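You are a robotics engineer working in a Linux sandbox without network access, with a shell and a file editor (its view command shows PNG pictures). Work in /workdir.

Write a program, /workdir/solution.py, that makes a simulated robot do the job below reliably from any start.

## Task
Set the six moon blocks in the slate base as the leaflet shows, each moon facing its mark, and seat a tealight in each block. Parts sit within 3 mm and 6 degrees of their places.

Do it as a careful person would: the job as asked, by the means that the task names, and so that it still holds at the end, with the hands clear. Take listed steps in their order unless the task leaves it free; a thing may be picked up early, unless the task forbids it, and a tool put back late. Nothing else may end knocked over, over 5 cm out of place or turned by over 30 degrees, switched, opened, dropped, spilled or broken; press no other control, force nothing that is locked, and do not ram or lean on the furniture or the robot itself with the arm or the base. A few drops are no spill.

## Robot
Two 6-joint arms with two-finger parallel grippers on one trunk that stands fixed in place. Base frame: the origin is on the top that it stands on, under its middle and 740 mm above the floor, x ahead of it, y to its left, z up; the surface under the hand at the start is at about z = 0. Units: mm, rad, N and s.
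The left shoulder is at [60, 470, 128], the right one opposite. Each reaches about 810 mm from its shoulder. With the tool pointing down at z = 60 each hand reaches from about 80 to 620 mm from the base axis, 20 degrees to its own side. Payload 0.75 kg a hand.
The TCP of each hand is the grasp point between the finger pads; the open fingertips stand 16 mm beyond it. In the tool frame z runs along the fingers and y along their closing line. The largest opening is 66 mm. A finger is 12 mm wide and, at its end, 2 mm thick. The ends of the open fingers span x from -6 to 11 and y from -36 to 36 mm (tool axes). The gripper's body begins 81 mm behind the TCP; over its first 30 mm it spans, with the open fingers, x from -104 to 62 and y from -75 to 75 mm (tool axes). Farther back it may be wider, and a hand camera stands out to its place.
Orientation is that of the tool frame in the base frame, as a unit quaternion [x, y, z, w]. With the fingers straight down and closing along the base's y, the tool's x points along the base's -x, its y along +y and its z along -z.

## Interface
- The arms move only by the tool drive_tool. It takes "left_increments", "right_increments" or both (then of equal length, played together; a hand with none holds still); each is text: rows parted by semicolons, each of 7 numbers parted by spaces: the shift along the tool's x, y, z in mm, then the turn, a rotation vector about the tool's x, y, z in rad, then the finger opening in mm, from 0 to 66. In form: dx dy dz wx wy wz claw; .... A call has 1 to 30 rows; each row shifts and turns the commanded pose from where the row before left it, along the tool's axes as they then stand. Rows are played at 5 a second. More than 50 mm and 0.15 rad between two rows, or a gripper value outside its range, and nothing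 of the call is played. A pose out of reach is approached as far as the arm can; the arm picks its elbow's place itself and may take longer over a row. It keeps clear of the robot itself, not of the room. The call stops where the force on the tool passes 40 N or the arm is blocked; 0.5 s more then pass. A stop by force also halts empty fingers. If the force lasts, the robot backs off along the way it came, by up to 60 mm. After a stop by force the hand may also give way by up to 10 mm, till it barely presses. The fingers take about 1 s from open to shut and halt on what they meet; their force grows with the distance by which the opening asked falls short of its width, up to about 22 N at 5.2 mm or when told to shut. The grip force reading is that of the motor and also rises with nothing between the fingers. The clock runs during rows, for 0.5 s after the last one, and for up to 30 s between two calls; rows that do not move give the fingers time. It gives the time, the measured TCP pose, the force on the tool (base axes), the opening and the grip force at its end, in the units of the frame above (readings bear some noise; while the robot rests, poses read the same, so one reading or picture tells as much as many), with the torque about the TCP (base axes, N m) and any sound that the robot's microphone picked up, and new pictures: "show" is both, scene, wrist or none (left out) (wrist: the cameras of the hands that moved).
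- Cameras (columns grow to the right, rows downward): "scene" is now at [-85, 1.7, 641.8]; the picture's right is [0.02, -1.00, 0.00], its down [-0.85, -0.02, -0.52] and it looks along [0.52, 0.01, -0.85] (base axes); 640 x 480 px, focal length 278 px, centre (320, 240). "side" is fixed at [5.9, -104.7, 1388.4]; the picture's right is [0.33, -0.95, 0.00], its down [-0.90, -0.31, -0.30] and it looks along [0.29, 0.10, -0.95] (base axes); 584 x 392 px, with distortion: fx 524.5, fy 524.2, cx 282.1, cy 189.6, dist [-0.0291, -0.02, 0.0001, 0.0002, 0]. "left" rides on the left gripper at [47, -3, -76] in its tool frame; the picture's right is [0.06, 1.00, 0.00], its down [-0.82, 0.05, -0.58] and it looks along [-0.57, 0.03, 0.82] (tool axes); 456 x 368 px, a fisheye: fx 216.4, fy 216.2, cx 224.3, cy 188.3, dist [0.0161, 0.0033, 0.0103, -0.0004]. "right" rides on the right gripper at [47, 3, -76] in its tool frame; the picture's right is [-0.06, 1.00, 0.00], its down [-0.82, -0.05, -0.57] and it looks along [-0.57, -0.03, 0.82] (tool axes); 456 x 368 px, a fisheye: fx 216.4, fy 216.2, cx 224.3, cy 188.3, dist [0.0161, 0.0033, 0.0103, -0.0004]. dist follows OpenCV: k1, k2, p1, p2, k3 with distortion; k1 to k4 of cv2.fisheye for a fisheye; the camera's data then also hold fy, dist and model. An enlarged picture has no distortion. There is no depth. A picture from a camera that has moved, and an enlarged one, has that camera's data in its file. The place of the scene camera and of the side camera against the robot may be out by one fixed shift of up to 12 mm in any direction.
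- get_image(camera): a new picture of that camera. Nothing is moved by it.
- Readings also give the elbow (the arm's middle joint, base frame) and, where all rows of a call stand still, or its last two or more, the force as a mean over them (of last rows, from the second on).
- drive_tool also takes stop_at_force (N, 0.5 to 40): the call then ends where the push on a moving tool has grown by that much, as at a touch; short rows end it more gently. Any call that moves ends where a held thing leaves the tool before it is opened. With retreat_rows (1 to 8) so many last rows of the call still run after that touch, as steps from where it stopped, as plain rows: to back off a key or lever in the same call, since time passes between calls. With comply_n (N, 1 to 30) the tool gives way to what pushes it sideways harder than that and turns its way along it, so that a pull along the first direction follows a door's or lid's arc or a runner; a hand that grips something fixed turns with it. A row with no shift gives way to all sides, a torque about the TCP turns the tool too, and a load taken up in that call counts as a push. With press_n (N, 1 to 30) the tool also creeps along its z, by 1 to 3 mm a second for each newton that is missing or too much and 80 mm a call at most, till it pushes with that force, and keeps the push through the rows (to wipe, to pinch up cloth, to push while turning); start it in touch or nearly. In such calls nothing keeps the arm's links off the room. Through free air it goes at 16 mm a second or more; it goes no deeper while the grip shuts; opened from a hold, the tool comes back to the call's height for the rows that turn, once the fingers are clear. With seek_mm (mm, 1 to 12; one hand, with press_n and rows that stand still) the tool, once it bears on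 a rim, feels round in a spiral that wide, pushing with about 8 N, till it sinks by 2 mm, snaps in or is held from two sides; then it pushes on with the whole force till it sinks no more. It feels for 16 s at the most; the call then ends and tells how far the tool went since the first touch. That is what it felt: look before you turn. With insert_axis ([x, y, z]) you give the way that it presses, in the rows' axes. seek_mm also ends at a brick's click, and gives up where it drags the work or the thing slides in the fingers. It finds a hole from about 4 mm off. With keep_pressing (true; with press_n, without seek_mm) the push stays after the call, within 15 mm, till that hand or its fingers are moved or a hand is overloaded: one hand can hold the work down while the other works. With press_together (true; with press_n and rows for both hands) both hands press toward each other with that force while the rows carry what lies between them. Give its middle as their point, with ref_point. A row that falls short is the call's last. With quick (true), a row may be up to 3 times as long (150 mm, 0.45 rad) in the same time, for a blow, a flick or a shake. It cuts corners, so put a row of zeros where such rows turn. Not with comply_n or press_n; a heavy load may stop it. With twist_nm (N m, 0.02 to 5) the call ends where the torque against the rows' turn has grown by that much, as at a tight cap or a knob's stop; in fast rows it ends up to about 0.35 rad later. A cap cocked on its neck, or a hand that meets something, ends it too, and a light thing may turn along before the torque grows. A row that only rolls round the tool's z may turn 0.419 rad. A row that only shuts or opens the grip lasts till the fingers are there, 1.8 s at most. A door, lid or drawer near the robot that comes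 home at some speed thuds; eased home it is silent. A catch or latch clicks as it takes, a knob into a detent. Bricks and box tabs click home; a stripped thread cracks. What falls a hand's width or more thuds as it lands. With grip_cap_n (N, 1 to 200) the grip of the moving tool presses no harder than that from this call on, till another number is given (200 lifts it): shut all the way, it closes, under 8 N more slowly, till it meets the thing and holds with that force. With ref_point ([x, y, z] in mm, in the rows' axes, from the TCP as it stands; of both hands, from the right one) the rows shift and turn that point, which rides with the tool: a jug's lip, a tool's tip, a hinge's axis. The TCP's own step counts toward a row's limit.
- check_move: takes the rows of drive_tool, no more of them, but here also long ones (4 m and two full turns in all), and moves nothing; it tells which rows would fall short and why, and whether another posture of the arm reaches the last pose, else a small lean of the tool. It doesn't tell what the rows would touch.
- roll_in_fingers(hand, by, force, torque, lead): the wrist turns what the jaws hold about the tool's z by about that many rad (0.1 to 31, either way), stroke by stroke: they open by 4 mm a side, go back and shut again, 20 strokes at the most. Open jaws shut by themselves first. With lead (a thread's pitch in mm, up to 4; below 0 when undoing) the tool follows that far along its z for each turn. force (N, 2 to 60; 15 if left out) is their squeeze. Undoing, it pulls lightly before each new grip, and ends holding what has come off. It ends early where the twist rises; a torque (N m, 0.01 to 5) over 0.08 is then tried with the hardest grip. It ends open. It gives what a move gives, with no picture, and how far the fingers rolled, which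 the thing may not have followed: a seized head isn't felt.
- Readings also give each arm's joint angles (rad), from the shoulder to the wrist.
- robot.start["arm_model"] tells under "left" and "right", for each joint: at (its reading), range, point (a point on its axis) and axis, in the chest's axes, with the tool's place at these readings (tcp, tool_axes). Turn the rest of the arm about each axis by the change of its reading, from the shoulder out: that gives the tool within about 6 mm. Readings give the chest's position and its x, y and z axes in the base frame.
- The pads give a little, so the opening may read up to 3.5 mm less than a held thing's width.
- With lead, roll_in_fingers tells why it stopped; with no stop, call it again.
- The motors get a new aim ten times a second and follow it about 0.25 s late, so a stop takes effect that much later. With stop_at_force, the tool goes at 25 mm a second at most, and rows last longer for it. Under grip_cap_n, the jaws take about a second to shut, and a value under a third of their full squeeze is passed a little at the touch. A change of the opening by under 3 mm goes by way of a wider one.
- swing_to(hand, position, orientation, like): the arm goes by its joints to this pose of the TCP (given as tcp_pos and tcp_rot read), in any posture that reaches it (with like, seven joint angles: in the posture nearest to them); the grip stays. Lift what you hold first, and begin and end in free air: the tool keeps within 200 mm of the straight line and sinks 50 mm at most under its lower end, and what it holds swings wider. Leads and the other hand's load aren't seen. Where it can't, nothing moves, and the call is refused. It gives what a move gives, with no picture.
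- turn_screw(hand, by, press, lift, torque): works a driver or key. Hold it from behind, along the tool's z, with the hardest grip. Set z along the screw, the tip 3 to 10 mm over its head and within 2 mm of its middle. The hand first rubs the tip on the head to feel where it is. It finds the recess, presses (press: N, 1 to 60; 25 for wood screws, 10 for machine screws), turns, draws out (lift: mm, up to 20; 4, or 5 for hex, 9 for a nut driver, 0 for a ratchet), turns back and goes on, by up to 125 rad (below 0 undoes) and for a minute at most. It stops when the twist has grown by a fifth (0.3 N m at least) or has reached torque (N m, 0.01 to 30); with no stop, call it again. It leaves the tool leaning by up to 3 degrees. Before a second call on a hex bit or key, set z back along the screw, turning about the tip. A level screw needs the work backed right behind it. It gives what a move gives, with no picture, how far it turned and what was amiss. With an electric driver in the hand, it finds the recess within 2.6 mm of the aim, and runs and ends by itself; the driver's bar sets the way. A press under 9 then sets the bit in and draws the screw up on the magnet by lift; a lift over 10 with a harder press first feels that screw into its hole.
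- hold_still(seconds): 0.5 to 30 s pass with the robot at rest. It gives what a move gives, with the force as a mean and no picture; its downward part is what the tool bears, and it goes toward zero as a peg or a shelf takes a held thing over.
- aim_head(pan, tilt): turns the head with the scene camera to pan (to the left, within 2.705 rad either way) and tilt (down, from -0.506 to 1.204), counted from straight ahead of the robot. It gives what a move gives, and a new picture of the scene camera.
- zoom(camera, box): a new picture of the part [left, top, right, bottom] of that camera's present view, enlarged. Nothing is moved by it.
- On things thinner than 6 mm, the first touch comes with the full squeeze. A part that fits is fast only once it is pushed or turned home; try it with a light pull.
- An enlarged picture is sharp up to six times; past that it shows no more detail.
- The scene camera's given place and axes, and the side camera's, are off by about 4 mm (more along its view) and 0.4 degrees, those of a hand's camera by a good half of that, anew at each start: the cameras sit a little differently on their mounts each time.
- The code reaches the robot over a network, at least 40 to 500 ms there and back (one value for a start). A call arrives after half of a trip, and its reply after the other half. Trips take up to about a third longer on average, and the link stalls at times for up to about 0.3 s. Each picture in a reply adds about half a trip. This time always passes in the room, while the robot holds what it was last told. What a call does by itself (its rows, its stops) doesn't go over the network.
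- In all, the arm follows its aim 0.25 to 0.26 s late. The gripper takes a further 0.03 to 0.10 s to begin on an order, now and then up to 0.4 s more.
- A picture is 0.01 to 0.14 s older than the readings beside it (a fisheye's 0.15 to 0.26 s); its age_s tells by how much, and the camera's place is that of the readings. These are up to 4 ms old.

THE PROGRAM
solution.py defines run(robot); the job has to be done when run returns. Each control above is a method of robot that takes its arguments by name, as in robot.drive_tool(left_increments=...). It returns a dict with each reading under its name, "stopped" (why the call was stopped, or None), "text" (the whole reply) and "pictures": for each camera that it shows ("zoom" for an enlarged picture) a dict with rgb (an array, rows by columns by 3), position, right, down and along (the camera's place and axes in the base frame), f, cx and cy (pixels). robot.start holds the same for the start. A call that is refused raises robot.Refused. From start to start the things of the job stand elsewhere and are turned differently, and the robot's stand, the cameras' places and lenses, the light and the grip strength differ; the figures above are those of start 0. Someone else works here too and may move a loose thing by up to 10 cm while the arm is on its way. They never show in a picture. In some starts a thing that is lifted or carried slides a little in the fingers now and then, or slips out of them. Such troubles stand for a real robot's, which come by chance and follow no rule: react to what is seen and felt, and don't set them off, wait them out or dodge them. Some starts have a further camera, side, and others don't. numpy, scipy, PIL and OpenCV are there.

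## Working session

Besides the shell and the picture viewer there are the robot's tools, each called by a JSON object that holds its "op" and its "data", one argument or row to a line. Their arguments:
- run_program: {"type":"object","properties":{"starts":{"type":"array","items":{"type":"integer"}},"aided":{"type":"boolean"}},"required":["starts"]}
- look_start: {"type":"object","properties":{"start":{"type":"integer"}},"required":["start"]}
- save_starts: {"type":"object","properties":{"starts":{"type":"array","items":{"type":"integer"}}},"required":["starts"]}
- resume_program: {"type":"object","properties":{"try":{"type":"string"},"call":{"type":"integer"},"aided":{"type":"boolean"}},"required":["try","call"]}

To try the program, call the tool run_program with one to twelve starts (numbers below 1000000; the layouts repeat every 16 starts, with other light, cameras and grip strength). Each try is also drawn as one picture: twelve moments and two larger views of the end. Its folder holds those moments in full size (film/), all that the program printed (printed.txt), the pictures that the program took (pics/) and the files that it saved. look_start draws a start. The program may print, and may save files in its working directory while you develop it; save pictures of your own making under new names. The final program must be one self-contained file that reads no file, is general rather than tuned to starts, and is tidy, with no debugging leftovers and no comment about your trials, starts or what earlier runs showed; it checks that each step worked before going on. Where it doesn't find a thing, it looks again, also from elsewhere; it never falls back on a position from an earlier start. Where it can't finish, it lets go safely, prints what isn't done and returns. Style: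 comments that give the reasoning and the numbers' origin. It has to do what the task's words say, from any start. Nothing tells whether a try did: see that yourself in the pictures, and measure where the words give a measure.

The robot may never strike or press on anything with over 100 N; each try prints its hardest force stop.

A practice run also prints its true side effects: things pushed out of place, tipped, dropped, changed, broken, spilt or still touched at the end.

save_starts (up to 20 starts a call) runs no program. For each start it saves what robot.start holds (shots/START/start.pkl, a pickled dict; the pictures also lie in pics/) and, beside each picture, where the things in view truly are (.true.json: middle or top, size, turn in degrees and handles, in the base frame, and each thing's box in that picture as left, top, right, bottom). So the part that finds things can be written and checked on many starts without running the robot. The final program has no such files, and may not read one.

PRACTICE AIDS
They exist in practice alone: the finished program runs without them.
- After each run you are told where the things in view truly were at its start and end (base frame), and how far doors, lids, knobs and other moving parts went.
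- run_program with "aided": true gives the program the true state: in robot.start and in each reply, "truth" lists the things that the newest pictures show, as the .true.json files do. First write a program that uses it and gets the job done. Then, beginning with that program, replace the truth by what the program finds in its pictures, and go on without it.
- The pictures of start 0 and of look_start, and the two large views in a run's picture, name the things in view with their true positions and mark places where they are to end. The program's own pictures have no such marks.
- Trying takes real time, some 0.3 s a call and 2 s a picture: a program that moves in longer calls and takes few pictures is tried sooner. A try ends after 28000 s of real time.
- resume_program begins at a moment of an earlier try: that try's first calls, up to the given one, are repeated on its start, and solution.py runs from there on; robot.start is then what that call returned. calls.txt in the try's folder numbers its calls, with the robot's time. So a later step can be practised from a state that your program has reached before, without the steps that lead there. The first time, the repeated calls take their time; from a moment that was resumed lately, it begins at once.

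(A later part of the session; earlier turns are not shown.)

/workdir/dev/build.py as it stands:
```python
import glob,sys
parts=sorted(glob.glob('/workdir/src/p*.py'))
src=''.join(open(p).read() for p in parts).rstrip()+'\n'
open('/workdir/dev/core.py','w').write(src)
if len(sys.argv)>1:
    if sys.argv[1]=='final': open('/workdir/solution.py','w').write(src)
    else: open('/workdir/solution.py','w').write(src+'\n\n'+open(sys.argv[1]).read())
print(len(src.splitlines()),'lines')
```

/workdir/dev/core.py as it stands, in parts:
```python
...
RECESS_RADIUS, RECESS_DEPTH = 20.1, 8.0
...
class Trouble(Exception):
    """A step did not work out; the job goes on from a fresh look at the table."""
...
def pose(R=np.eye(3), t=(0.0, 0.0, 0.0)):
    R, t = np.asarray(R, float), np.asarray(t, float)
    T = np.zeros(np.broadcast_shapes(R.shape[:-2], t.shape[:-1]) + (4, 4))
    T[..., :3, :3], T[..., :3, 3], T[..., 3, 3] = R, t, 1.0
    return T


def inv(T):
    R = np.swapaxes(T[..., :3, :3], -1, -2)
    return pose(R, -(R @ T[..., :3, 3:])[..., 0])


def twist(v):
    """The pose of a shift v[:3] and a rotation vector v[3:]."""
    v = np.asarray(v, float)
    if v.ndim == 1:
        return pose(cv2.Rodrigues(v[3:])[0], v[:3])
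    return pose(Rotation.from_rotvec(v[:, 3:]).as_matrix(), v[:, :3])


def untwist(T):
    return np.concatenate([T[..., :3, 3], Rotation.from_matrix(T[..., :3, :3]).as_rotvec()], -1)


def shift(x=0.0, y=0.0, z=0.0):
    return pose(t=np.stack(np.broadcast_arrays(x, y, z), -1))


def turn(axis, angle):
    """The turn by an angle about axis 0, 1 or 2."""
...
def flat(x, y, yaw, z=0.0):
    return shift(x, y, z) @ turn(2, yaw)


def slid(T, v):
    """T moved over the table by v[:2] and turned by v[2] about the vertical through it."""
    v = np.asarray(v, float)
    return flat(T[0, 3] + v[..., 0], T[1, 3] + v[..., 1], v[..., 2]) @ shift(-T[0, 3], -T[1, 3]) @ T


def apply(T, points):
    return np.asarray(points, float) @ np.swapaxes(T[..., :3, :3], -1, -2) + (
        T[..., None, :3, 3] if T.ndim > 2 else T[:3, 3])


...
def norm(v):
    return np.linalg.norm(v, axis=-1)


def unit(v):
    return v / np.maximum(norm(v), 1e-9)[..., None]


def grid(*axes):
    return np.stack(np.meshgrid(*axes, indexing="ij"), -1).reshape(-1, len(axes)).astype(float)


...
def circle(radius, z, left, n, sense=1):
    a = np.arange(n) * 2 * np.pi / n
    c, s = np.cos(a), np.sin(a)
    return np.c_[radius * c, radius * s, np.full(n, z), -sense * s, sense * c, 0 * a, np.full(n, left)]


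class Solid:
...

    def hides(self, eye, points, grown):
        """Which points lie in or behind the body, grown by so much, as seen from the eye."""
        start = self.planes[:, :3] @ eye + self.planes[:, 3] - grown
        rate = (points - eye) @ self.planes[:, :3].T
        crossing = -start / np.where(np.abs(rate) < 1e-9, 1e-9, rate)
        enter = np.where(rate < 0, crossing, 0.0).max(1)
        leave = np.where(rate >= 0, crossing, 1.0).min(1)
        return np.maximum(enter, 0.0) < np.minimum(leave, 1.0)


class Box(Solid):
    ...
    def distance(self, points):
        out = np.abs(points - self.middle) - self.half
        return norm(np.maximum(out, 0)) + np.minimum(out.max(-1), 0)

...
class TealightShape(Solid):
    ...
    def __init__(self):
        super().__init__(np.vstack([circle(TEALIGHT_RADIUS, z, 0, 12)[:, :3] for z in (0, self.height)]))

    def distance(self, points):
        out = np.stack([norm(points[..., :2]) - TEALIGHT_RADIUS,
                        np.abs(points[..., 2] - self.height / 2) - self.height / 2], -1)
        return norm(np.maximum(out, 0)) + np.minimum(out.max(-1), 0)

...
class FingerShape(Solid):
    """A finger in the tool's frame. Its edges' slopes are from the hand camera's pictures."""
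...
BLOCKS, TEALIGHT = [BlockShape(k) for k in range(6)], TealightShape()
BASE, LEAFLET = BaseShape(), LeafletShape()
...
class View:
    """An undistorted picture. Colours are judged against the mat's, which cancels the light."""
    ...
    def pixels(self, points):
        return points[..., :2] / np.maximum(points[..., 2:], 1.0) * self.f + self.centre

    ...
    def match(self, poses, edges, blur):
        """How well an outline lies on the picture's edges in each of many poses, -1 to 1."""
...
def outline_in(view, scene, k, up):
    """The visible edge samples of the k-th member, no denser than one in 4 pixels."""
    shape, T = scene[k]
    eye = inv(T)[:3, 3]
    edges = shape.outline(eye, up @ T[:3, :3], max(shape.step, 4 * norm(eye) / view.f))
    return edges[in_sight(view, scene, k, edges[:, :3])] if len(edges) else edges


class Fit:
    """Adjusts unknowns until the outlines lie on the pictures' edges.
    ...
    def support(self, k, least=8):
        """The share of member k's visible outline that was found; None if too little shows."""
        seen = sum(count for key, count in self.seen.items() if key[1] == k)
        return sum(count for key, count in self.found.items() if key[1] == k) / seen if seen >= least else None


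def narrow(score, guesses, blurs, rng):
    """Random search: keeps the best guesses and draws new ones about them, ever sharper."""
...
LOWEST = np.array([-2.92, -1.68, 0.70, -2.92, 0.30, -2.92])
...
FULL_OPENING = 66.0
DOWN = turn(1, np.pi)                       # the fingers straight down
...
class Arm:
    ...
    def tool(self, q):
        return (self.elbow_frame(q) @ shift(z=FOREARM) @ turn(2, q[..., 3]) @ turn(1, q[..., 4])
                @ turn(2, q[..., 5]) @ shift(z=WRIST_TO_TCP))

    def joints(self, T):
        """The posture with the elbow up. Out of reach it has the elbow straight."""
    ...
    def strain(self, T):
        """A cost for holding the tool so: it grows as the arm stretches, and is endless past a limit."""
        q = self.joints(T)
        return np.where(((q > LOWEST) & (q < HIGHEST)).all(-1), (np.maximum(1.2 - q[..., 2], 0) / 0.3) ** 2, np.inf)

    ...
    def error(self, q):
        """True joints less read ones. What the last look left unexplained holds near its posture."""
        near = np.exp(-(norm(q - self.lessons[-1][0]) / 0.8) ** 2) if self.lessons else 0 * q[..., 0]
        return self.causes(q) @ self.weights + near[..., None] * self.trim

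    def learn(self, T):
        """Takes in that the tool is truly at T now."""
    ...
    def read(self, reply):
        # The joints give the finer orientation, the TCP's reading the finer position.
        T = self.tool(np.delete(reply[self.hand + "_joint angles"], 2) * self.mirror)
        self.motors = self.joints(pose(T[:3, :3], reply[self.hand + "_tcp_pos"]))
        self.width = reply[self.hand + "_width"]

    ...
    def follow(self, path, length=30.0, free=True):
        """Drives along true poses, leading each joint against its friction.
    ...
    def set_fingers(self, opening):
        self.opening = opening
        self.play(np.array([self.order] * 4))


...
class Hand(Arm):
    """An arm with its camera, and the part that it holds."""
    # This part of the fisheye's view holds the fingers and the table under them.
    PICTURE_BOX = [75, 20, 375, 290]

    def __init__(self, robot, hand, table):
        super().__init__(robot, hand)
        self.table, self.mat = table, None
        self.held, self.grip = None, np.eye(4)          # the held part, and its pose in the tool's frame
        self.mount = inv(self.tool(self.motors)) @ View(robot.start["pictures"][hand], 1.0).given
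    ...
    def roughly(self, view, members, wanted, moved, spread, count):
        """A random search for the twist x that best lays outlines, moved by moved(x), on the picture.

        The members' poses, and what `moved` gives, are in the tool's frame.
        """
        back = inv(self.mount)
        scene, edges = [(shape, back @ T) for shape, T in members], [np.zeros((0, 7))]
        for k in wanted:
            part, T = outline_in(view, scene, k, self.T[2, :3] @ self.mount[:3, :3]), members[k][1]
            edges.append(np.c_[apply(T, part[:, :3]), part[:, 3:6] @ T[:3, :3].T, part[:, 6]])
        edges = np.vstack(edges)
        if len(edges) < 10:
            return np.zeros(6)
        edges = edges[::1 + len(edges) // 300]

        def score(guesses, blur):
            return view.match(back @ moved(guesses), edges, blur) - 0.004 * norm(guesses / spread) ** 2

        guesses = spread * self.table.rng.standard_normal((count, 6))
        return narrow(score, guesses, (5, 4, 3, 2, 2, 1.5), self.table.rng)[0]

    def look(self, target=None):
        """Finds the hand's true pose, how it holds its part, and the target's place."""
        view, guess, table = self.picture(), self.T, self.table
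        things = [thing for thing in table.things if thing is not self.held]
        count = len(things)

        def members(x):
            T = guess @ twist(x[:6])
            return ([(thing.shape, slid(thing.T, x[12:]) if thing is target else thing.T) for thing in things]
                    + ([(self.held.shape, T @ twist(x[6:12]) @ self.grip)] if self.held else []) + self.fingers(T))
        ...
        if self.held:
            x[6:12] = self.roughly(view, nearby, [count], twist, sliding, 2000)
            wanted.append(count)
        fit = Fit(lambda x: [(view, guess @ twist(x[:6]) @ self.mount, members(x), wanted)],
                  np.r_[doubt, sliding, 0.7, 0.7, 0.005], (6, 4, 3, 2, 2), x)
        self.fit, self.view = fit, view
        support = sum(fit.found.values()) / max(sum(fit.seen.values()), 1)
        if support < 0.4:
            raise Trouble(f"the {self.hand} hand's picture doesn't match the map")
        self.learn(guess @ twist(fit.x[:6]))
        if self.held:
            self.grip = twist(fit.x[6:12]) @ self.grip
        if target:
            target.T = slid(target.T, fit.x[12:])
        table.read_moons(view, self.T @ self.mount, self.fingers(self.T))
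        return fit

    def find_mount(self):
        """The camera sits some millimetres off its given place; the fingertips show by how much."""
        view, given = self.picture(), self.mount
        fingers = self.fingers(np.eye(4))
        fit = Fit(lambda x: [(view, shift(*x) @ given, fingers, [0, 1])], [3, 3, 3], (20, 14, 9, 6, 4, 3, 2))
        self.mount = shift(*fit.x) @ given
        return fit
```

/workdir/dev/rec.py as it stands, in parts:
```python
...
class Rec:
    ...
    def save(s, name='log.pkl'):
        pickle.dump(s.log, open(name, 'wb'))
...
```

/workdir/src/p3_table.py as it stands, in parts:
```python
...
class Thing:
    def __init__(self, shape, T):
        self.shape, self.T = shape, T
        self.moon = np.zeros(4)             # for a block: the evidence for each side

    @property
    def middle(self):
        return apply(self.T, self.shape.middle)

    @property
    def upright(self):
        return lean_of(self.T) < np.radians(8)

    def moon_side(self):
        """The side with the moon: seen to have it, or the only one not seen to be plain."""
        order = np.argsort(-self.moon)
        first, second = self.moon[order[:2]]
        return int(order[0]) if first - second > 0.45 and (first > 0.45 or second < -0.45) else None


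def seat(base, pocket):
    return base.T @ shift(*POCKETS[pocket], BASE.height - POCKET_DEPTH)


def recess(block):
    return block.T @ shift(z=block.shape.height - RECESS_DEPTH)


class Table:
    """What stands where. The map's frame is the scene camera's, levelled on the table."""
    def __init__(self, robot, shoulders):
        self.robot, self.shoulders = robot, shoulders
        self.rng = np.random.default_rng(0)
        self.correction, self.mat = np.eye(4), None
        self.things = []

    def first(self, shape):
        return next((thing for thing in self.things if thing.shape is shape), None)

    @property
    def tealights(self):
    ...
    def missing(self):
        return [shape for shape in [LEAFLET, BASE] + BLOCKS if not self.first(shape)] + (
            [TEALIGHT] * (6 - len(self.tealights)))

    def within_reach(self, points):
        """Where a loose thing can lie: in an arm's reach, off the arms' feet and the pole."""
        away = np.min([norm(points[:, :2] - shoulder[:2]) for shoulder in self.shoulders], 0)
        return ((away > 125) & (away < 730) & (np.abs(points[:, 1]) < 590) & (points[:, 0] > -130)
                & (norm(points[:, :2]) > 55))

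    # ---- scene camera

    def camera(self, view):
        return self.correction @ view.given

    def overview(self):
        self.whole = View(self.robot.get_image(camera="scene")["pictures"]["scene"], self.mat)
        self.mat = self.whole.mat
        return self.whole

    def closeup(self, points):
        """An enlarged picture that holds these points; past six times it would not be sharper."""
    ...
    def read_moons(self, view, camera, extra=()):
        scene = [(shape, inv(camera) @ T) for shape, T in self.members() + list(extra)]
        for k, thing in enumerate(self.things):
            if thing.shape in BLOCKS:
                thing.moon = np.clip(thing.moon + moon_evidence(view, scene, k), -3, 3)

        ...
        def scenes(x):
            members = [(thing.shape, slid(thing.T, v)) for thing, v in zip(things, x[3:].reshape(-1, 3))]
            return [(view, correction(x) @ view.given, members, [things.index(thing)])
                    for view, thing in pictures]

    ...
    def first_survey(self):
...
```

```bash
cd /workdir; cat > src/p5_hand.py <<'E'
# ---------------------------------------------------------------- the hands
FINGERTIP = 16.0                            # beyond the TCP
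HOVER = 60.0                                # a grip is begun and ended this far above its place


def hand_points(opening):
    """Points on the fingers, the camera, the gripper's body and the wrist, in the tool's frame."""
    finger = np.vstack([grid(xs, ys, [z]) for z, xs, ys in (
        (16, (-5, 5), (1,)), (6, (-8, 7), (1, 7)), (-4, (-12, 9), (2, 12)), (-14, (-15, 11), (3, 17)),
        (-30, (-15, 18), (4, 32)), (-45, (-15, 20), (5, 45)), (-65, (-20, 20), (45,)))]) + [0, opening / 2, 0]
    return np.vstack([finger, finger * [1, -1, 1], grid([32, 62], [-20, 20], [-72]),
                      grid(np.linspace(-104, 62, 6), np.linspace(-75, 75, 5), [-81]),
                      grid([-104, -20, 62], [-75, 0, 75], [-130]), grid([-45, 45], [-45, 45], [-200, -245])])


class Hand(Arm):
    """An arm with its camera, and the part that it holds."""
    # This part of the fisheye's view holds the fingers and the table under them.
    PICTURE_BOX = [75, 20, 375, 290]

    def __init__(self, robot, hand, table):
        super().__init__(robot, hand)
        self.table, self.mat = table, None
        self.held, self.grip = None, np.eye(4)          # the held part, and its pose in the tool's frame
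        self.mount = inv(self.tool(self.motors)) @ View(robot.start["pictures"][hand], 1.0).given
        # Parked straight ahead of its shoulder, the arm hides little from the scene camera.
        self.parking = shift(*self.shoulder[:2] + [210, 0], 300) @ DOWN

    # ---- getting about

    def route(self, goal):
        """A path that goes by the joints, so as to stay in reach, and just over what is in the way.

        To get round the pole or the leaflet, the arm first draws in toward its shoulder.
        """
        points = hand_points(self.opening if not self.held else self.width)
        if self.held:
            points = np.vstack([points, apply(self.grip, self.held.shape.hull_points())])
        lifts = np.arange(0.0, 200.0, 10.0)
        for pull in (0, 60, 120, 200):
            ends = np.array([self.T, self.T, goal, goal])
            out = ends[1:3, :2, 3] - self.shoulder[:2]
            ends[1:3, :2, 3] -= unit(out) * np.clip(norm(out) - 260, 0, pull)[:, None]
            legs = []
            for a, b in zip(ends, ends[1:]):
                count = int(norm(a[:3, 3] - b[:3, 3]) / 15 + np.abs(self.joints(a) - self.joints(b)).max() / 0.12) + 2
                legs.append(self.tool(np.linspace(self.joints(a), self.joints(b), count)))
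                legs[-1][:, 2, 3] = np.linspace(a[2, 3], b[2, 3], count)
            path = np.concatenate(legs)
            # The margin covers the few millimetres by which the arm is off, and its cutting of corners.
            room = self.table.clearance(shift(z=lifts)[:, None] @ path, points, self.held)
            enough = room >= np.minimum(18, room[-1] - 0.5)
            need = lifts[np.argmax(enough[::-1].cumprod(0)[::-1], 0)]
            way = np.r_[0, np.cumsum(norm(np.diff(path[:, :2, 3], axis=0)))]
            lift = (need - np.maximum(np.abs(way - way[:, None]) - 15, 0)).max(1)
            path = shift(z=lift) @ path
            least = np.minimum(18, room[-1, [0, -1]].min() - 1)
            if room[-1].min() >= least and self.joints(path)[:, 2].min() > LOWEST[2] - 0.25:
                return np.concatenate([path, [goal]])
        raise Trouble(f"the {self.hand} hand has no free way")

    def travel(self, goal):
        self.follow(self.route(goal))

    def park(self):
        if norm(self.T[:3, 3] - self.parking[:3, 3]) > 40:
            self.travel(self.parking)

    # ---- looking

    def picture(self):
        view = View(self.robot.zoom(camera=self.hand, box=self.PICTURE_BOX)["pictures"]["zoom"], self.mat)
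        self.mat = view.mat
        return view

    def fingers(self, T):
        return [(FingerShape(side, self.width), T) for side in (-1, 1)]

    def find_mount(self):
        """The camera sits some millimetres off its given place; the fingertips show by how much."""
        view, given, fingers = self.picture(), self.mount, self.fingers(np.eye(4))
        fit = Fit(lambda x: [(view, shift(*x) @ given, fingers, [0, 1])], [3, 3, 3], (20, 14, 9, 6, 4, 3, 2))
        self.mount = shift(*fit.x) @ given
        return fit

    def roughly(self, view, members, wanted, moved, spread, count):
        """A random search for the twist x that best lays outlines, moved by moved(x), on the picture.

        The members' poses, and what `moved` gives, are in the tool's frame.
        """
        back, up = inv(self.mount), self.T[2, :3] @ self.mount[:3, :3]
        scene, edges = [(shape, back @ T) for shape, T in members], [np.zeros((0, 7))]
        for k in wanted:
            part, T = outline_in(view, scene, k, up), members[k][1]
            edges.append(np.c_[apply(T, part[:, :3]), part[:, 3:6] @ T[:3, :3].T, part[:, 6]])
        edges = np.vstack(edges)
        if len(edges) < 10:
            return np.zeros(6)
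        edges = edges[::1 + len(edges) // 300]

        def score(guesses, blur):
            return view.match(back @ moved(guesses), edges, blur) - 0.004 * norm(guesses / spread) ** 2

        guesses = spread * self.table.rng.standard_normal((count, 6))
        return narrow(score, guesses, (5, 4, 3, 2, 2, 1.5), self.table.rng)[0]

    def look(self, target=None):
        """Finds the hand's true pose, how it holds its part, and the target's place."""
        view, guess, table = self.picture(), self.T, self.table
        things = [thing for thing in table.things if thing is not self.held]
        count, practised = len(things), len(self.lessons) > 1

        def members(x):
            T = guess @ twist(x[:6])
            return ([(thing.shape, slid(thing.T, x[12:]) if thing is target else thing.T) for thing in things]
                    + ([(self.held.shape, T @ twist(x[6:12]) @ self.grip)] if self.held else []) + self.fingers(T))

        # At first the hand may be 15 mm and 6 degrees off; later looks find it within a third of that.
        doubt = np.repeat([4, 0.02] if practised else [9, 0.05], 3)
        sliding = np.array([3, 1.5, 3, 0.03, 0.07, 0.03])
        x = np.zeros(15)
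        nearby = [(shape, inv(guess) @ T) for shape, T in members(x)]
        wanted = [k for k in range(count) if things[k].shape is not LEAFLET]
        x[:6] = self.roughly(view, nearby, wanted, lambda x: inv(twist(x)), doubt, 2000 if practised else 10000)
        if self.held:
            x[6:12] = self.roughly(view, nearby, [count], twist, sliding, 2000)
            wanted.append(count)
        fit = Fit(lambda x: [(view, guess @ twist(x[:6]) @ self.mount, members(x), wanted)],
                  np.r_[doubt, sliding, 0.7, 0.7, 0.005], (6, 4, 3, 2, 2), x)
        note("look", locals())
        if sum(fit.found.values()) < 0.4 * sum(fit.seen.values()) or not fit.found:
            raise Trouble(f"the {self.hand} hand's picture doesn't match the map")
        if target and (fit.support(things.index(target)) or 0) < 0.4:
            raise Trouble(f"the {target.shape.name} is no longer where it was")
        if self.held and (fit.support(count) or 0) < 0.4:
            raise Trouble(f"the {self.held.shape.name} has slipped in the fingers")
        self.learn(guess @ twist(fit.x[:6]))
        if self.held:
            self.grip = twist(fit.x[6:12]) @ self.grip
        if target:
            target.T = slid(target.T, fit.x[12:])
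        table.read_moons(view, self.T @ self.mount, self.fingers(self.T))

    # ---- taking and setting down

    def line_up(self, target, goal, heights, tolerance):
        """Comes down on goal() by stages, looking at each, till the fingertips are right above it."""
        self.travel(shift(z=heights[0]) @ goal())
        self.look(target)
        for _ in range(6):
            self.follow([shift(z=heights[1]) @ goal()])
            self.look(target)
            off = self.offset(goal())
            note("line_up", locals())
            if off < tolerance:
                return

    def offset(self, goal):
        """How far sideways the fingertips, or the corners of the held part's foot, are from a goal."""
        if self.held:
            points = apply(self.grip, self.held.shape.corners[self.held.shape.corners[:, 2] < 1])
        else:
            points = grid([0], [-26, 26], [FINGERTIP])
        apart = (apply(self.T, points) - apply(goal, points))[:, :2]
        return norm(apart.mean(0)) if self.held and self.held.shape is TEALIGHT else norm(apart).max()

    def pick(self, thing, grasp):
        """Takes a thing; `grasp` is the tool's pose in the thing's frame."""
        depth = thing.top - apply(thing.T @ grasp, [0, 0, FINGERTIP])[2]
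        self.opening = FULL_OPENING
        self.line_up(thing, lambda: thing.T @ grasp, (depth + 35, depth + 10), 1.2)
        self.follow([thing.T @ grasp], 12)
        self.set_fingers(0.0)
        self.held, self.grip = thing, inv(self.T) @ thing.T
        self.grip[1, 3] -= apply(self.grip, thing.shape.middle)[1]         # the fingers centre it
        note("gripped", locals())

    def place(self, target, destination):
        """Sets the held part down; destination() is its pose there, on the target or on the table."""
        depth = RECESS_DEPTH if target else 0.0

        def goal():
            return destination() @ inv(self.grip)

        self.line_up(target, goal, (depth + 30, depth + 8), 0.5 if target else 3.0)
        if target:
            self.follow([shift(z=3) @ goal()], 5, free=False)
            self.look(target)
            note("entered", locals())
        self.follow([goal()], 5, free=False)
        thing, self.held = self.held, None
        thing.T = destination()
        self.set_fingers(min(self.width + 14, FULL_OPENING))
        self.follow([shift(z=45) @ self.T], 15)


E
cat > src/p6_plan.py <<'E'
# ---------------------------------------------------------------- planning
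# Leaning the tool about its closing line keeps the pads flat on the part and adds to the reach.
TILTS = np.radians([0, 8, -8, 16, -16, 23, -23, 30, -30, 36, -36])
TURNS = turn(2, np.arange(24) * np.pi / 12)


def grasps(shape):
    """The tool's poses in a part's frame, from each side and at each lean, and their costs.

    A block is held 24 mm under its top, near its centre of mass. A tealight is held by its top
    8 mm, so the fingertips stay 2 mm above the block when it is seated.
    """
    quarter, tilt = grid(range(4), TILTS).T
    depth = 24.0 + 0 * tilt if shape in BLOCKS else 8.0 - 3 * np.abs(np.sin(tilt))
    poses = shift(z=shape.height - depth) @ turn(2, quarter * np.pi / 2) @ DOWN @ turn(1, tilt) @ shift(z=-FINGERTIP)
    return poses, (tilt / np.radians(25)) ** 2


def crowding(table, poses, opening, thing):
    """A cost for having the hand at these poses: it grows as other things come near."""
    room = table.clearance(poses, hand_points(opening), thing)
    return np.where(room > 3, (np.maximum(16 - room, 0) / 7) ** 2, np.inf)


class Planner:
    """Finds the cheapest way to bring one thing to a pose, at once or by way of a free spot."""

    def __init__(self, table, hands, thing):
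        self.table, self.hands, self.thing = table, hands, thing
        self.grasps, self.leaning = grasps(thing.shape)

    def alike(self, T):
        """The poses that are as good as T: a tealight has no front."""
        return T @ TURNS[:6] if self.thing.shape is TEALIGHT else T[None]

    def costs(self, poses, checked=True):
        """The cost of a grip on the thing at each pose, by pose, hand and grasp."""
        tools = poses[:, None] @ self.grasps
        costs = np.stack([np.maximum(hand.strain(tools), hand.strain(shift(z=HOVER) @ tools))
                          for hand in self.hands], 1) + self.leaning / 2
        if checked:
            reached = np.isfinite(costs).any(1)
            crowded = np.zeros(reached.shape)
            crowded[reached] = crowding(self.table, tools[reached], FULL_OPENING, self.thing, )
            costs += crowded[:, None]
        return costs

    def best_leg(self, starts, ends):
        """The cheapest way from one of the starts to one of the ends: cost, hand, grasp and end."""
        costs = self.costs(starts)[:, None] + self.costs(ends)
        start, end, hand, grasp = np.unravel_index(np.argmin(costs), costs.shape)
        # The poses are given for the thing's own frame, whichever start stood in for it.
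        change = inv(starts[0]) @ starts[start]
        return costs.min(), self.hands[hand], change @ self.grasps[grasp], ends[end] @ inv(change)

    def plan(self, destination):
        """Gives the hand, the grasp, the thing's next pose and whether that is the destination."""
        here, there = self.alike(self.thing.T), self.alike(destination)
        if self.thing.shape is TEALIGHT:
            there = destination @ TURNS
        cost, *direct = self.best_leg(here, there)
        best = (cost, *direct, True)
        # Setting a thing down on the way costs as much as a long stretch or a tight squeeze.
        detour = 6.0
        if cost > detour:
            spots = (shift(*self.table.free_spots(self.thing).T)[:, None] @ TURNS).reshape(-1, 4, 4)
            halfway = self.costs(spots, checked=False)
            rough = sum((halfway + self.costs(ends).min(0)).min((1, 2)) for ends in (here, there))
            rough += (norm(spots[:, :2, 3] - here[0, :2, 3]) + norm(spots[:, :2, 3] - there[0, :2, 3])) / 1000
            for spot in spots[np.argsort(rough)[:20]]:
                first, *leg = self.best_leg(here, spot[None])
                total = first + self.best_leg(spot[None], there)[0] + detour
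                if total < best[0] - 0.1:
                    best = (total, *leg, False)
        note("plan", locals())
        if not np.isfinite(best[0]):
            raise Trouble(f"no hand can take the {self.thing.shape.name} to its place")
        return best[1:]


def vantage(table, hands, point, distance, worth=lambda eyes: 0):
    """A hand, and a pose in which its camera looks at a point from a place of much worth."""
    yaw, tilt = grid(np.arange(24) * np.pi / 12, np.radians([-20, -10, 0, 10, 20, 30])).T
    options = []
    for hand in hands:
        cameras = shift(*point) @ turn(2, yaw) @ DOWN @ turn(1, tilt) @ pose(hand.mount[:3, :3]) @ shift(z=-distance)
        tools = cameras @ inv(hand.mount)
        costs = hand.strain(tools) + tilt ** 2 - worth(cameras[:, :3, 3]) + 0.1 * np.abs(hand.joints(tools)[:, 5])
        costs[table.clearance(tools, hand_points(FULL_OPENING)) < 35] = np.inf
        options.append((costs.min(), hand, tools[np.argmin(costs)]))
    cost, hand, T = min(options, key=lambda option: option[0])
    return (hand, T) if np.isfinite(cost) else (None, None)


E
python3 - <<'E'
p='/workdir/src/p3_table.py'; s=open(p).read()
s=s.replace('''    @property
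    def upright(self):''','''    @property
    def top(self):
        return apply(self.T, self.shape.corners)[:, 2].max()

    @property
    def upright(self):''')
s=s.replace('''        self.things = []

''','''        self.things = []
        # The robot's own parts, as the scene camera shows them: the pole, its foot, the arms' feet.
        self.fixtures = [(Box(50, 50, 700), np.eye(4)), (Box(100, 100, 40), np.eye(4))] + [
            (Box(*size), shift(*shoulder[:2])) for shoulder in shoulders for size in ((140, 140, 190), (210, 210, 25))]

''',1)
s=s.replace('''    # ---- scene camera
''','''    def clearance(self, poses, points, *without):
        """For each pose, the least distance of these points from the things, the robot and the table."""
        points = apply(poses, points).astype(np.float32)
        # The table is known to a millimetre and fingers must work near it, so it counts for less.
        room = 3 * points[..., 2].min(-1)
        low, high = points.min(-2), points.max(-2)
        for shape, T in self.members(*without) + self.fixtures:
            corners = apply(T, shape.corners)
            near = (low < corners.max(0) + 40).all(-1) & (high > corners.min(0) - 40).all(-1)
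            room[near] = np.minimum(room[near], shape.distance(apply(inv(T), points[near].reshape(-1, 3))).reshape(
                -1, points.shape[-2]).min(-1))
        return np.minimum(room, 40)

    def free_spots(self, thing):
        """Places before the robot where a thing could be set down, with room for the open fingers."""
        spots = grid(range(100, 500, 35), range(-350, 351, 35), [20])
        room = np.min([shape.distance(apply(inv(T), spots)) for shape, T in self.members(thing) + self.fixtures], 0)
        order = np.argsort(np.abs(spots[:, 1]) + 5 * np.maximum(85 - room, 0))
        return spots[order[room[order] > 55][:60], :2]

    # ---- scene camera
''')
open(p,'w').write(s)
p='/workdir/src/p1_geom.py'; s=open(p).read()
s=s.replace('''    def hides(self, eye''','''    def hull_points(self):
        """The corners, and the points halfway between any two."""
        return np.unique((self.corners[:, None] + self.corners).reshape(-1, 3) / 2, axis=0)

    def hides(self, eye''')
s=s.replace("for z in (0, self.height)]))","for z in (0, self.height)]))",1)
open(p,'w').write(s)
E
cat > dev/notes.py <<'E'
"""dev only: logging hooks"""
import numpy as np, cv2, time
np.set_printoptions(precision=2, suppress=True, linewidth=200)
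G={}
cnt=[0]
def deg(x): return np.r_[x[:3],np.degrees(x[3:6])]
def draw(view, scenes, fit, n=0, sc=1):
    im=np.clip(view.rgb*view.mat,0,255).astype(np.uint8)[:,:,::-1].copy()
    im=cv2.resize(im,None,fx=sc,fy=sc,interpolation=cv2.INTER_CUBIC)
    _,cam,mem,_=scenes(fit.x)[n]
    for (m,k),(edges,at,right,w) in getattr(fit,'marks',{}).items():
        if m!=n: continue
        p=view.pixels(G['apply'](G['inv'](cam)@mem[k][1],edges[:,:3])); r=((p-at)*right).sum(1)
        for a,b,c in zip(p,r,w):
            cv2.circle(im,tuple(int(v) for v in np.rint((a+.5)*sc-.5)),1,(0,255,0) if abs(b)<1.2 and c>0 else (0,0,255),-1)
    return im
def clock(h): return getattr(h.robot,'last',{}).get('clock',0)
def note(kind,L):
    s=L.get('self'); inv,untwist=G['inv'],G['untwist']
    if kind=='look':
        f=L['fit']; cnt[0]+=1; th=L['things']; t=L['target']
        print(f"  L{cnt[0]} t{clock(s)} {s.hand[0]} at {L['guess'][:3,3].round(0)} dT",deg(f.x[:6]),'sd',f.error[:3].round(1),'sup %d/%d'%(sum(f.found.values()),sum(f.seen.values())),
              ('tgt %.2f'%(f.support(th.index(t)) or -1), f.x[12:]*[1,1,57.3]) if t else '', ('held %.2f'%(f.support(L['count']) or -1),deg(f.x[6:12])) if s.held else '')
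        if G.get('SAVE',True): cv2.imwrite('look%03d.jpg'%cnt[0],draw(L['view'],f.scenes,f))
    elif kind in('line_up','entered'):
        g=L['goal'](); T=s.T; P=s.grip if s.held else G['shift'](z=16)
        e=(T@P)[:3,3]-(g@P)[:3,3]; r=np.degrees(untwist(T@inv(g))[3:])
        print('    ',kind,'off %.2f'%s.offset(g),e,r,'leads',(s.leads*1000).round(0).tolist())
    elif kind=='gripped':
        print('    gripped w',s.width,'grip err',deg(untwist(inv(s.T)@L['thing'].T@L['grasp'])))
    elif kind=='plan':
        b=L['best']; print('plan',s.thing.shape.name,'direct %.1f'%L['cost'],'best %.1f'%b[0],b[1].hand,'final' if b[4] else 'via %s'%b[3][:2,3],'tilt %.0f'%(180-np.degrees(G['lean_of'](b[2]))))
    else: print(kind,{k:v for k,v in L.items() if k!='self'})
E
cat > dev/x_one.py <<'E'
import sys, time; sys.path.insert(0,'/workdir/dev')
from rec import Rec, compare
import notes; notes.G=globals(); note=notes.note
def run(robot):
    rb=Rec(robot)
    try: go(rb)
    finally: rb.save()
def go(rb):
    tb=Table(rb,[np.array([60,470,128.]),np.array([60,-470,128.])])
    hands=[Hand(rb,h,tb) for h in ('left','right')]
    for h in hands: h.park()
    tb.first_survey(); print([m.name for m in tb.missing()])
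    base=tb.first(BASE)
    for h in hands:
        f=h.find_mount(); print('mount',f.x,f.error,f.found,f.seen)
        for pt in (seat(base,0)[:3,3] if h.hand=='left' else seat(base,5)[:3,3], base.middle):
            _,T=vantage(tb,[h],pt,280); h.travel(T); h.look()
        h.park()
    for k in range(2):
        th=tb.first(BLOCKS[k]); th.T=th.T@turn(2,th.moon_side()*np.pi/2); th.moon=np.roll(th.moon,-th.moon_side())
        final=False
        while not final:
            h,G,end,final=Planner(tb,hands,th).plan(seat(base,k))
            h.pick(th,G); rel=inv(base.T)@end
            h.place(base if final else None,lambda: base.T@rel)
            h.park()
    for k in range(2):
        b=tb.first(BLOCKS[k]); th=min([t for t in tb.tealights if t.T[2,3]<5],key=lambda t:norm(t.middle-b.middle))
        h,G,end,final=Planner(tb,hands,th).plan(recess(b))
        h.pick(th,G); rel=inv(b.T)@end
        h.place(b if final else None,lambda: b.T@rel)
        h.park()
    tb.closeup(apply(base.T,BASE.corners))
E
sed -i 's/self.thing, )/self.thing)/' src/p6_plan.py; python3 dev/build.py dev/x_one.py
cat > /tmp/t.py <<'E'
import sys,time,pickle,json,glob; sys.path.insert(0,'/workdir/dev')
import core; from core import *
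import notes; notes.G=vars(core); core.note=notes.note
class R: pass
def world(i):
    rb=R(); rb.start=pickle.load(open(f'/workdir/shots/{i}/start.pkl','rb'))
    tr={}
    for f in glob.glob(f'/workdir/shots/{i}/pics/*.true.json'):
        j=json.load(open(f)); j=j if isinstance(j,list) else j['things']
        for t in j: tr[(t['name'],tuple(t['centre']))]=t
    tb=Table(rb,[np.array([60,470,128.]),np.array([60,-470,128.])])
    for t in tr.values():
        T=flat(*t['centre'][:2],np.radians(t['yaw'])); n=t['name']
        if n=='leaflet': tb.things.append(Thing(LEAFLET,T@shift(y=-83)))
        elif n=='slate base': tb.things.append(Thing(BASE,T))
        elif n=='unlit tealight': tb.things.append(Thing(TEALIGHT,T))
        elif 'moon block' in n: tb.things.append(Thing([b for b in BLOCKS if n.startswith(b.name[:-6])][0],T))
    return rb,tb
if __name__=='__main__':
  for i in map(int,sys.argv[1:]):
    rb,tb=world(i); print('== start',i,[m.name for m in tb.missing()])
    hands=[Hand(rb,h,tb) for h in ('left','right')]; base=tb.first(BASE); t0=time.time()
    for k in range(6):
        th=tb.first(BLOCKS[k]); final=False
        while th and not final:
            h,G,end,final=Planner(tb,hands,th).plan(seat(base,k)); th.T=end
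    for k in range(6):
        b=tb.first(BLOCKS[k]); c=[t for t in tb.tealights if t.T[2,3]<5]
        if not b or not c: continue
        th=min(c,key=lambda t:norm(t.middle-b.middle)); final=False
        while not final:
            h,G,end,final=Planner(tb,hands,th).plan(recess(b)); th.T=end
    print(time.time()-t0)
E
cp /tmp/t.py dev/t_plan.py; python3 dev/t_plan.py 0 1 2
```

```text
1176 lines
== start 0 []
plan thin crescent block direct 0.5 best 0.5 left final tilt 8
plan wide crescent block direct 1.1 best 1.1 left final tilt 23
plan half moon block direct inf best 6.3 right via [240. -35.] tilt 0
plan half moon block direct 0.3 best 0.3 left final tilt 8
plan gibbous moon block direct 1.2 best 1.2 left final tilt 23
plan nearly full moon block direct 3.1 best 3.1 left final tilt 36
plan full moon block direct inf best 6.2 left via [205.  35.] tilt 0
plan full moon block direct 0.2 best 0.2 right final tilt 8
plan tealight direct 1.3 best 1.3 left final tilt 8
plan tealight direct 1.2 best 1.2 left final tilt 0
plan tealight direct 1.7 best 1.7 left final tilt 16
plan tealight direct 3.6 best 3.6 right final tilt 36
plan tealight direct 2.3 best 2.3 right final tilt 23
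plan tealight direct inf best 7.6 left via [240.  35.] tilt 0
plan tealight direct 1.6 best 1.6 right final tilt 8
4.2388083934783936
== start 1 []
plan thin crescent block direct inf best 6.2 right via [205.   0.] tilt 8
plan thin crescent block direct 0.1 best 0.1 left final tilt 0
plan wide crescent block direct 1.7 best 1.7 left final tilt 8
plan half moon block direct 0.7 best 0.7 right final tilt 16
plan gibbous moon block direct 0.9 best 0.9 left final tilt 23
plan nearly full moon block direct 0.0 best 0.0 right final tilt 0
plan full moon block direct inf best 6.0 left via [205.   0.] tilt 0
plan full moon block direct 0.0 best 0.0 right final tilt 0
plan tealight direct 1.2 best 1.2 left final tilt 0
plan tealight direct 1.4 best 1.4 left final tilt 8
plan tealight direct 1.4 best 1.4 left final tilt 8
plan tealight direct 1.4 best 1.4 right final tilt 8
plan tealight direct 1.2 best 1.2 right final tilt 0
plan tealight direct 1.2 best 1.2 right final tilt 0
2.1494624614715576
== start 2 []
plan thin crescent block direct 0.1 best 0.1 right final tilt 0
plan wide crescent block direct inf best 6.0 left via [205.   0.] tilt 0
plan wide crescent block direct 0.0 best 0.0 right final tilt 0
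plan half moon block direct 0.1 best 0.1 right final tilt 8
plan gibbous moon block direct 2.1 best 2.1 left final tilt 30
plan nearly full moon block direct 2.4 best 2.4 right final tilt 36
plan full moon block direct 0.4 best 0.4 left final tilt 8
plan tealight direct 1.2 best 1.2 right final tilt 0
plan tealight direct 1.2 best 1.2 right final tilt 0
plan tealight direct 1.5 best 1.5 right final tilt 8
plan tealight direct 3.6 best 3.6 right final tilt 36
plan tealight direct 2.6 best 2.6 left final tilt 23
plan tealight direct inf best 7.6 right via [240. -35.] tilt 0
plan tealight direct 1.6 best 1.6 left final tilt 8
3.3099653720855713
```

{"op": "run_program", "data": {
  "starts": [0],
  "aided": true
}}

```text
start 0: the program crashed; ended at 226 s after 124 calls; force stops 0; side effects: none; picture: runs/007_start0/film.png
truly, at the start (base frame, mm): slate base middle [427.0, 55.0, 8.0], turned -91.0 degrees; thin crescent moon block middle [139.0, -78.0, 23.0], turned -108.0 degrees; wide crescent moon block middle [485.0, 343.0, 26.0], turned 5.0 degrees; half moon block middle [375.0, -384.0, 29.0], turned 30.0 degrees; gibbous moon block middle [315.0, 438.0, 32.0], turned 54.0 degrees; nearly full moon block middle [528.0, 71.0, 35.0], turned -15.0 degrees; full moon block middle [511.0, 423.0, 38.0], turned -64.0 degrees; unlit tealight middle [412.0, 302.0, 9.0], turned 89.0 degrees; unlit tealight middle [294.0, 184.0, 9.0], turned -78.0 degrees; unlit tealight middle [524.0, 203.0, 9.0], turned -52.0 degrees; unlit tealight middle [434.0, -190.0, 9.0], turned 124.0 degrees; unlit tealight middle [379.0, -277.0, 9.0], turned -166.0 degrees; unlit tealight middle [309.0, 32.0, 9.0], turned -36.0 degrees; leaflet middle [680.0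, 121.0, 133.0], turned -90.0 degrees
truly, at the end (base frame, mm): slate base middle [427.0, 55.0, 8.0], turned -91.0 degrees; thin crescent moon block middle [436.0, 215.0, 31.0], turned -91.0 degrees; wide crescent moon block middle [436.0, 150.0, 38.0], turned -91.0 degrees; half moon block middle [375.0, -384.0, 29.0], turned 30.0 degrees; gibbous moon block middle [315.0, 438.0, 32.0], turned 54.0 degrees; nearly full moon block middle [528.0, 71.0, 35.0], turned -15.0 degrees; full moon block middle [511.0, 423.0, 38.0], turned -64.0 degrees; unlit tealight middle [412.0, 302.0, 9.0], turned 89.0 degrees; unlit tealight middle [353.0, 264.0, 9.0], turned -86.0 degrees; unlit tealight middle [437.0, 215.0, 54.0], turned -130.0 degrees; unlit tealight middle [434.0, -190.0, 9.0], turned 124.0 degrees; unlit tealight middle [379.0, -277.0, 9.0], turned -166.0 degrees; unlit tealight middle [309.0, 32.0, 9.0], turned -36.0 degrees; leaflet middle [680.0, 121.0, 133.0], turned -90.0 degrees; new pane middle [260.0, -700.0, 12.0], turned -70.0 degrees; cracked pane middle [495.0, -670.0, 12.0], turned -90.0 degrees
0, 8.0, 4.0, -3.0]]
  L37 t198.1 l at [438. 210.  83.] dT [-0.63  1.13 -1.06  0.67  0.98  0.02] sd [0.1 0.3 0.3] sup 207/282 ('tgt 0.98', array([-0.27,  0.17,  0.1 ])) ('held 0.95', array([ 0.  , -0.01, -0.06, -0.07,  0.23, -0.  ]))
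     line_up off 1.91 [-1.86 -0.43 17.46] [-1.3  -0.56 -0.24] leads [[-5.0, -14.0, -6.0, 3.0, -2.0, -3.0], [1.0, 7.0, 7.0, 8.0, 5.0, -4.0]]
  L38 t200.9 l at [440. 210.  82.] dT [ 0.29 -0.97  1.34 -0.65 -0.68 -0.04] sd [0.1 0.2 0.2] sup 208/296 ('tgt 0.74', array([ 0.12, -0.25, -0.01])) ('held 1.00', array([ 0.  ,  0.02,  0.05,  0.15, -0.15,  0.01]))
     line_up off 1.15 [ 1.15  0.05 14.41] [0.94 0.16 0.18] leads [[-3.0, -14.0, -8.0, 3.0, -2.0, 4.0], [1.0, 8.0, 7.0, 3.0, 10.0, -4.0]]
  L39 t203.8 l at [440. 210.  81.] dT [-0.17  0.81 -1.29  0.51  0.73  0.02] sd [0.1 0.2 0.2] sup 220/290 ('tgt 0.98', array([-0.08,  0.17,  0.08])) ('held 0.92', array([-0.03,  0.01,  0.06,  0.17, -0.13,  0.01]))
     line_up off 0.42 [-0.38 -0.18 15.83] [-0.59 -0.41  0.14] leads [[-3.0, -19.0, -8.0, 5.0, -4.0, 4.0], [-0.0, 8.0, 10.0, 3.0, 10.0, -3.0]]
  L40 t207.0 l at [439. 209.  71.] dT [-0.09  0.3  -0.08  0.06 -0.    0.14] sd [0.1 0.2 0.2] sup 192/252 ('tgt 0.93', array([-0.18,  0.21,  0.  ])) ('held 0.97', array([ 0.51, -0.05, -0.19,  0.15, -2.3 ,  0.  ]))
     entered off 1.67 [-0.   -1.67  4.72] [ 1.96 -0.31  0.05] leads [[-3.0, -19.0, -8.0, 5.0, -4.0, 4.0], [-0.0, 8.0, 10.0, 3.0, 10.0, -3.0]]
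plan tealight direct 1.3 best 1.3 left final tilt 0
  L41 t225.7 l at [297. 179.  69.] dT [ 3.56  2.33 -0.2  -0.46  0.03  0.05] sd [1.5 2.6 3. ] sup 31/71 ('tgt -1.00', array([0., 0., 0.])) 
Traceback (most recent call last):
  File "solution.py", line 1184, in run
    try: go(rb)
         ~~^^^^
  File "solution.py", line 1208, in go
    h.pick(th,G); rel=inv(b.T)@end
    ~~~~~~^^^^^^
  File "solution.py", line 1059, in pick
    self.line_up(thing, lambda: thing.T @ grasp, (depth + 35, depth + 10), 1.2)
    ~~~~~~~~~~~~^^^^^^^^^^^^^^^^^^^^^^^^^^^^^^^^^^^^^^^^^^^^^^^^^^^^^^^^^^^^^^^
  File "solution.py", line 1037, in line_up
    self.look(target)
    ~~~~~~~~~^^^^^^^^
  File "solution.py", line 1022, in look
    raise Trouble(f"the {target.shape.name} is no longer where it was")
<run_path>.Trouble: the tealight is no longer where it was
```

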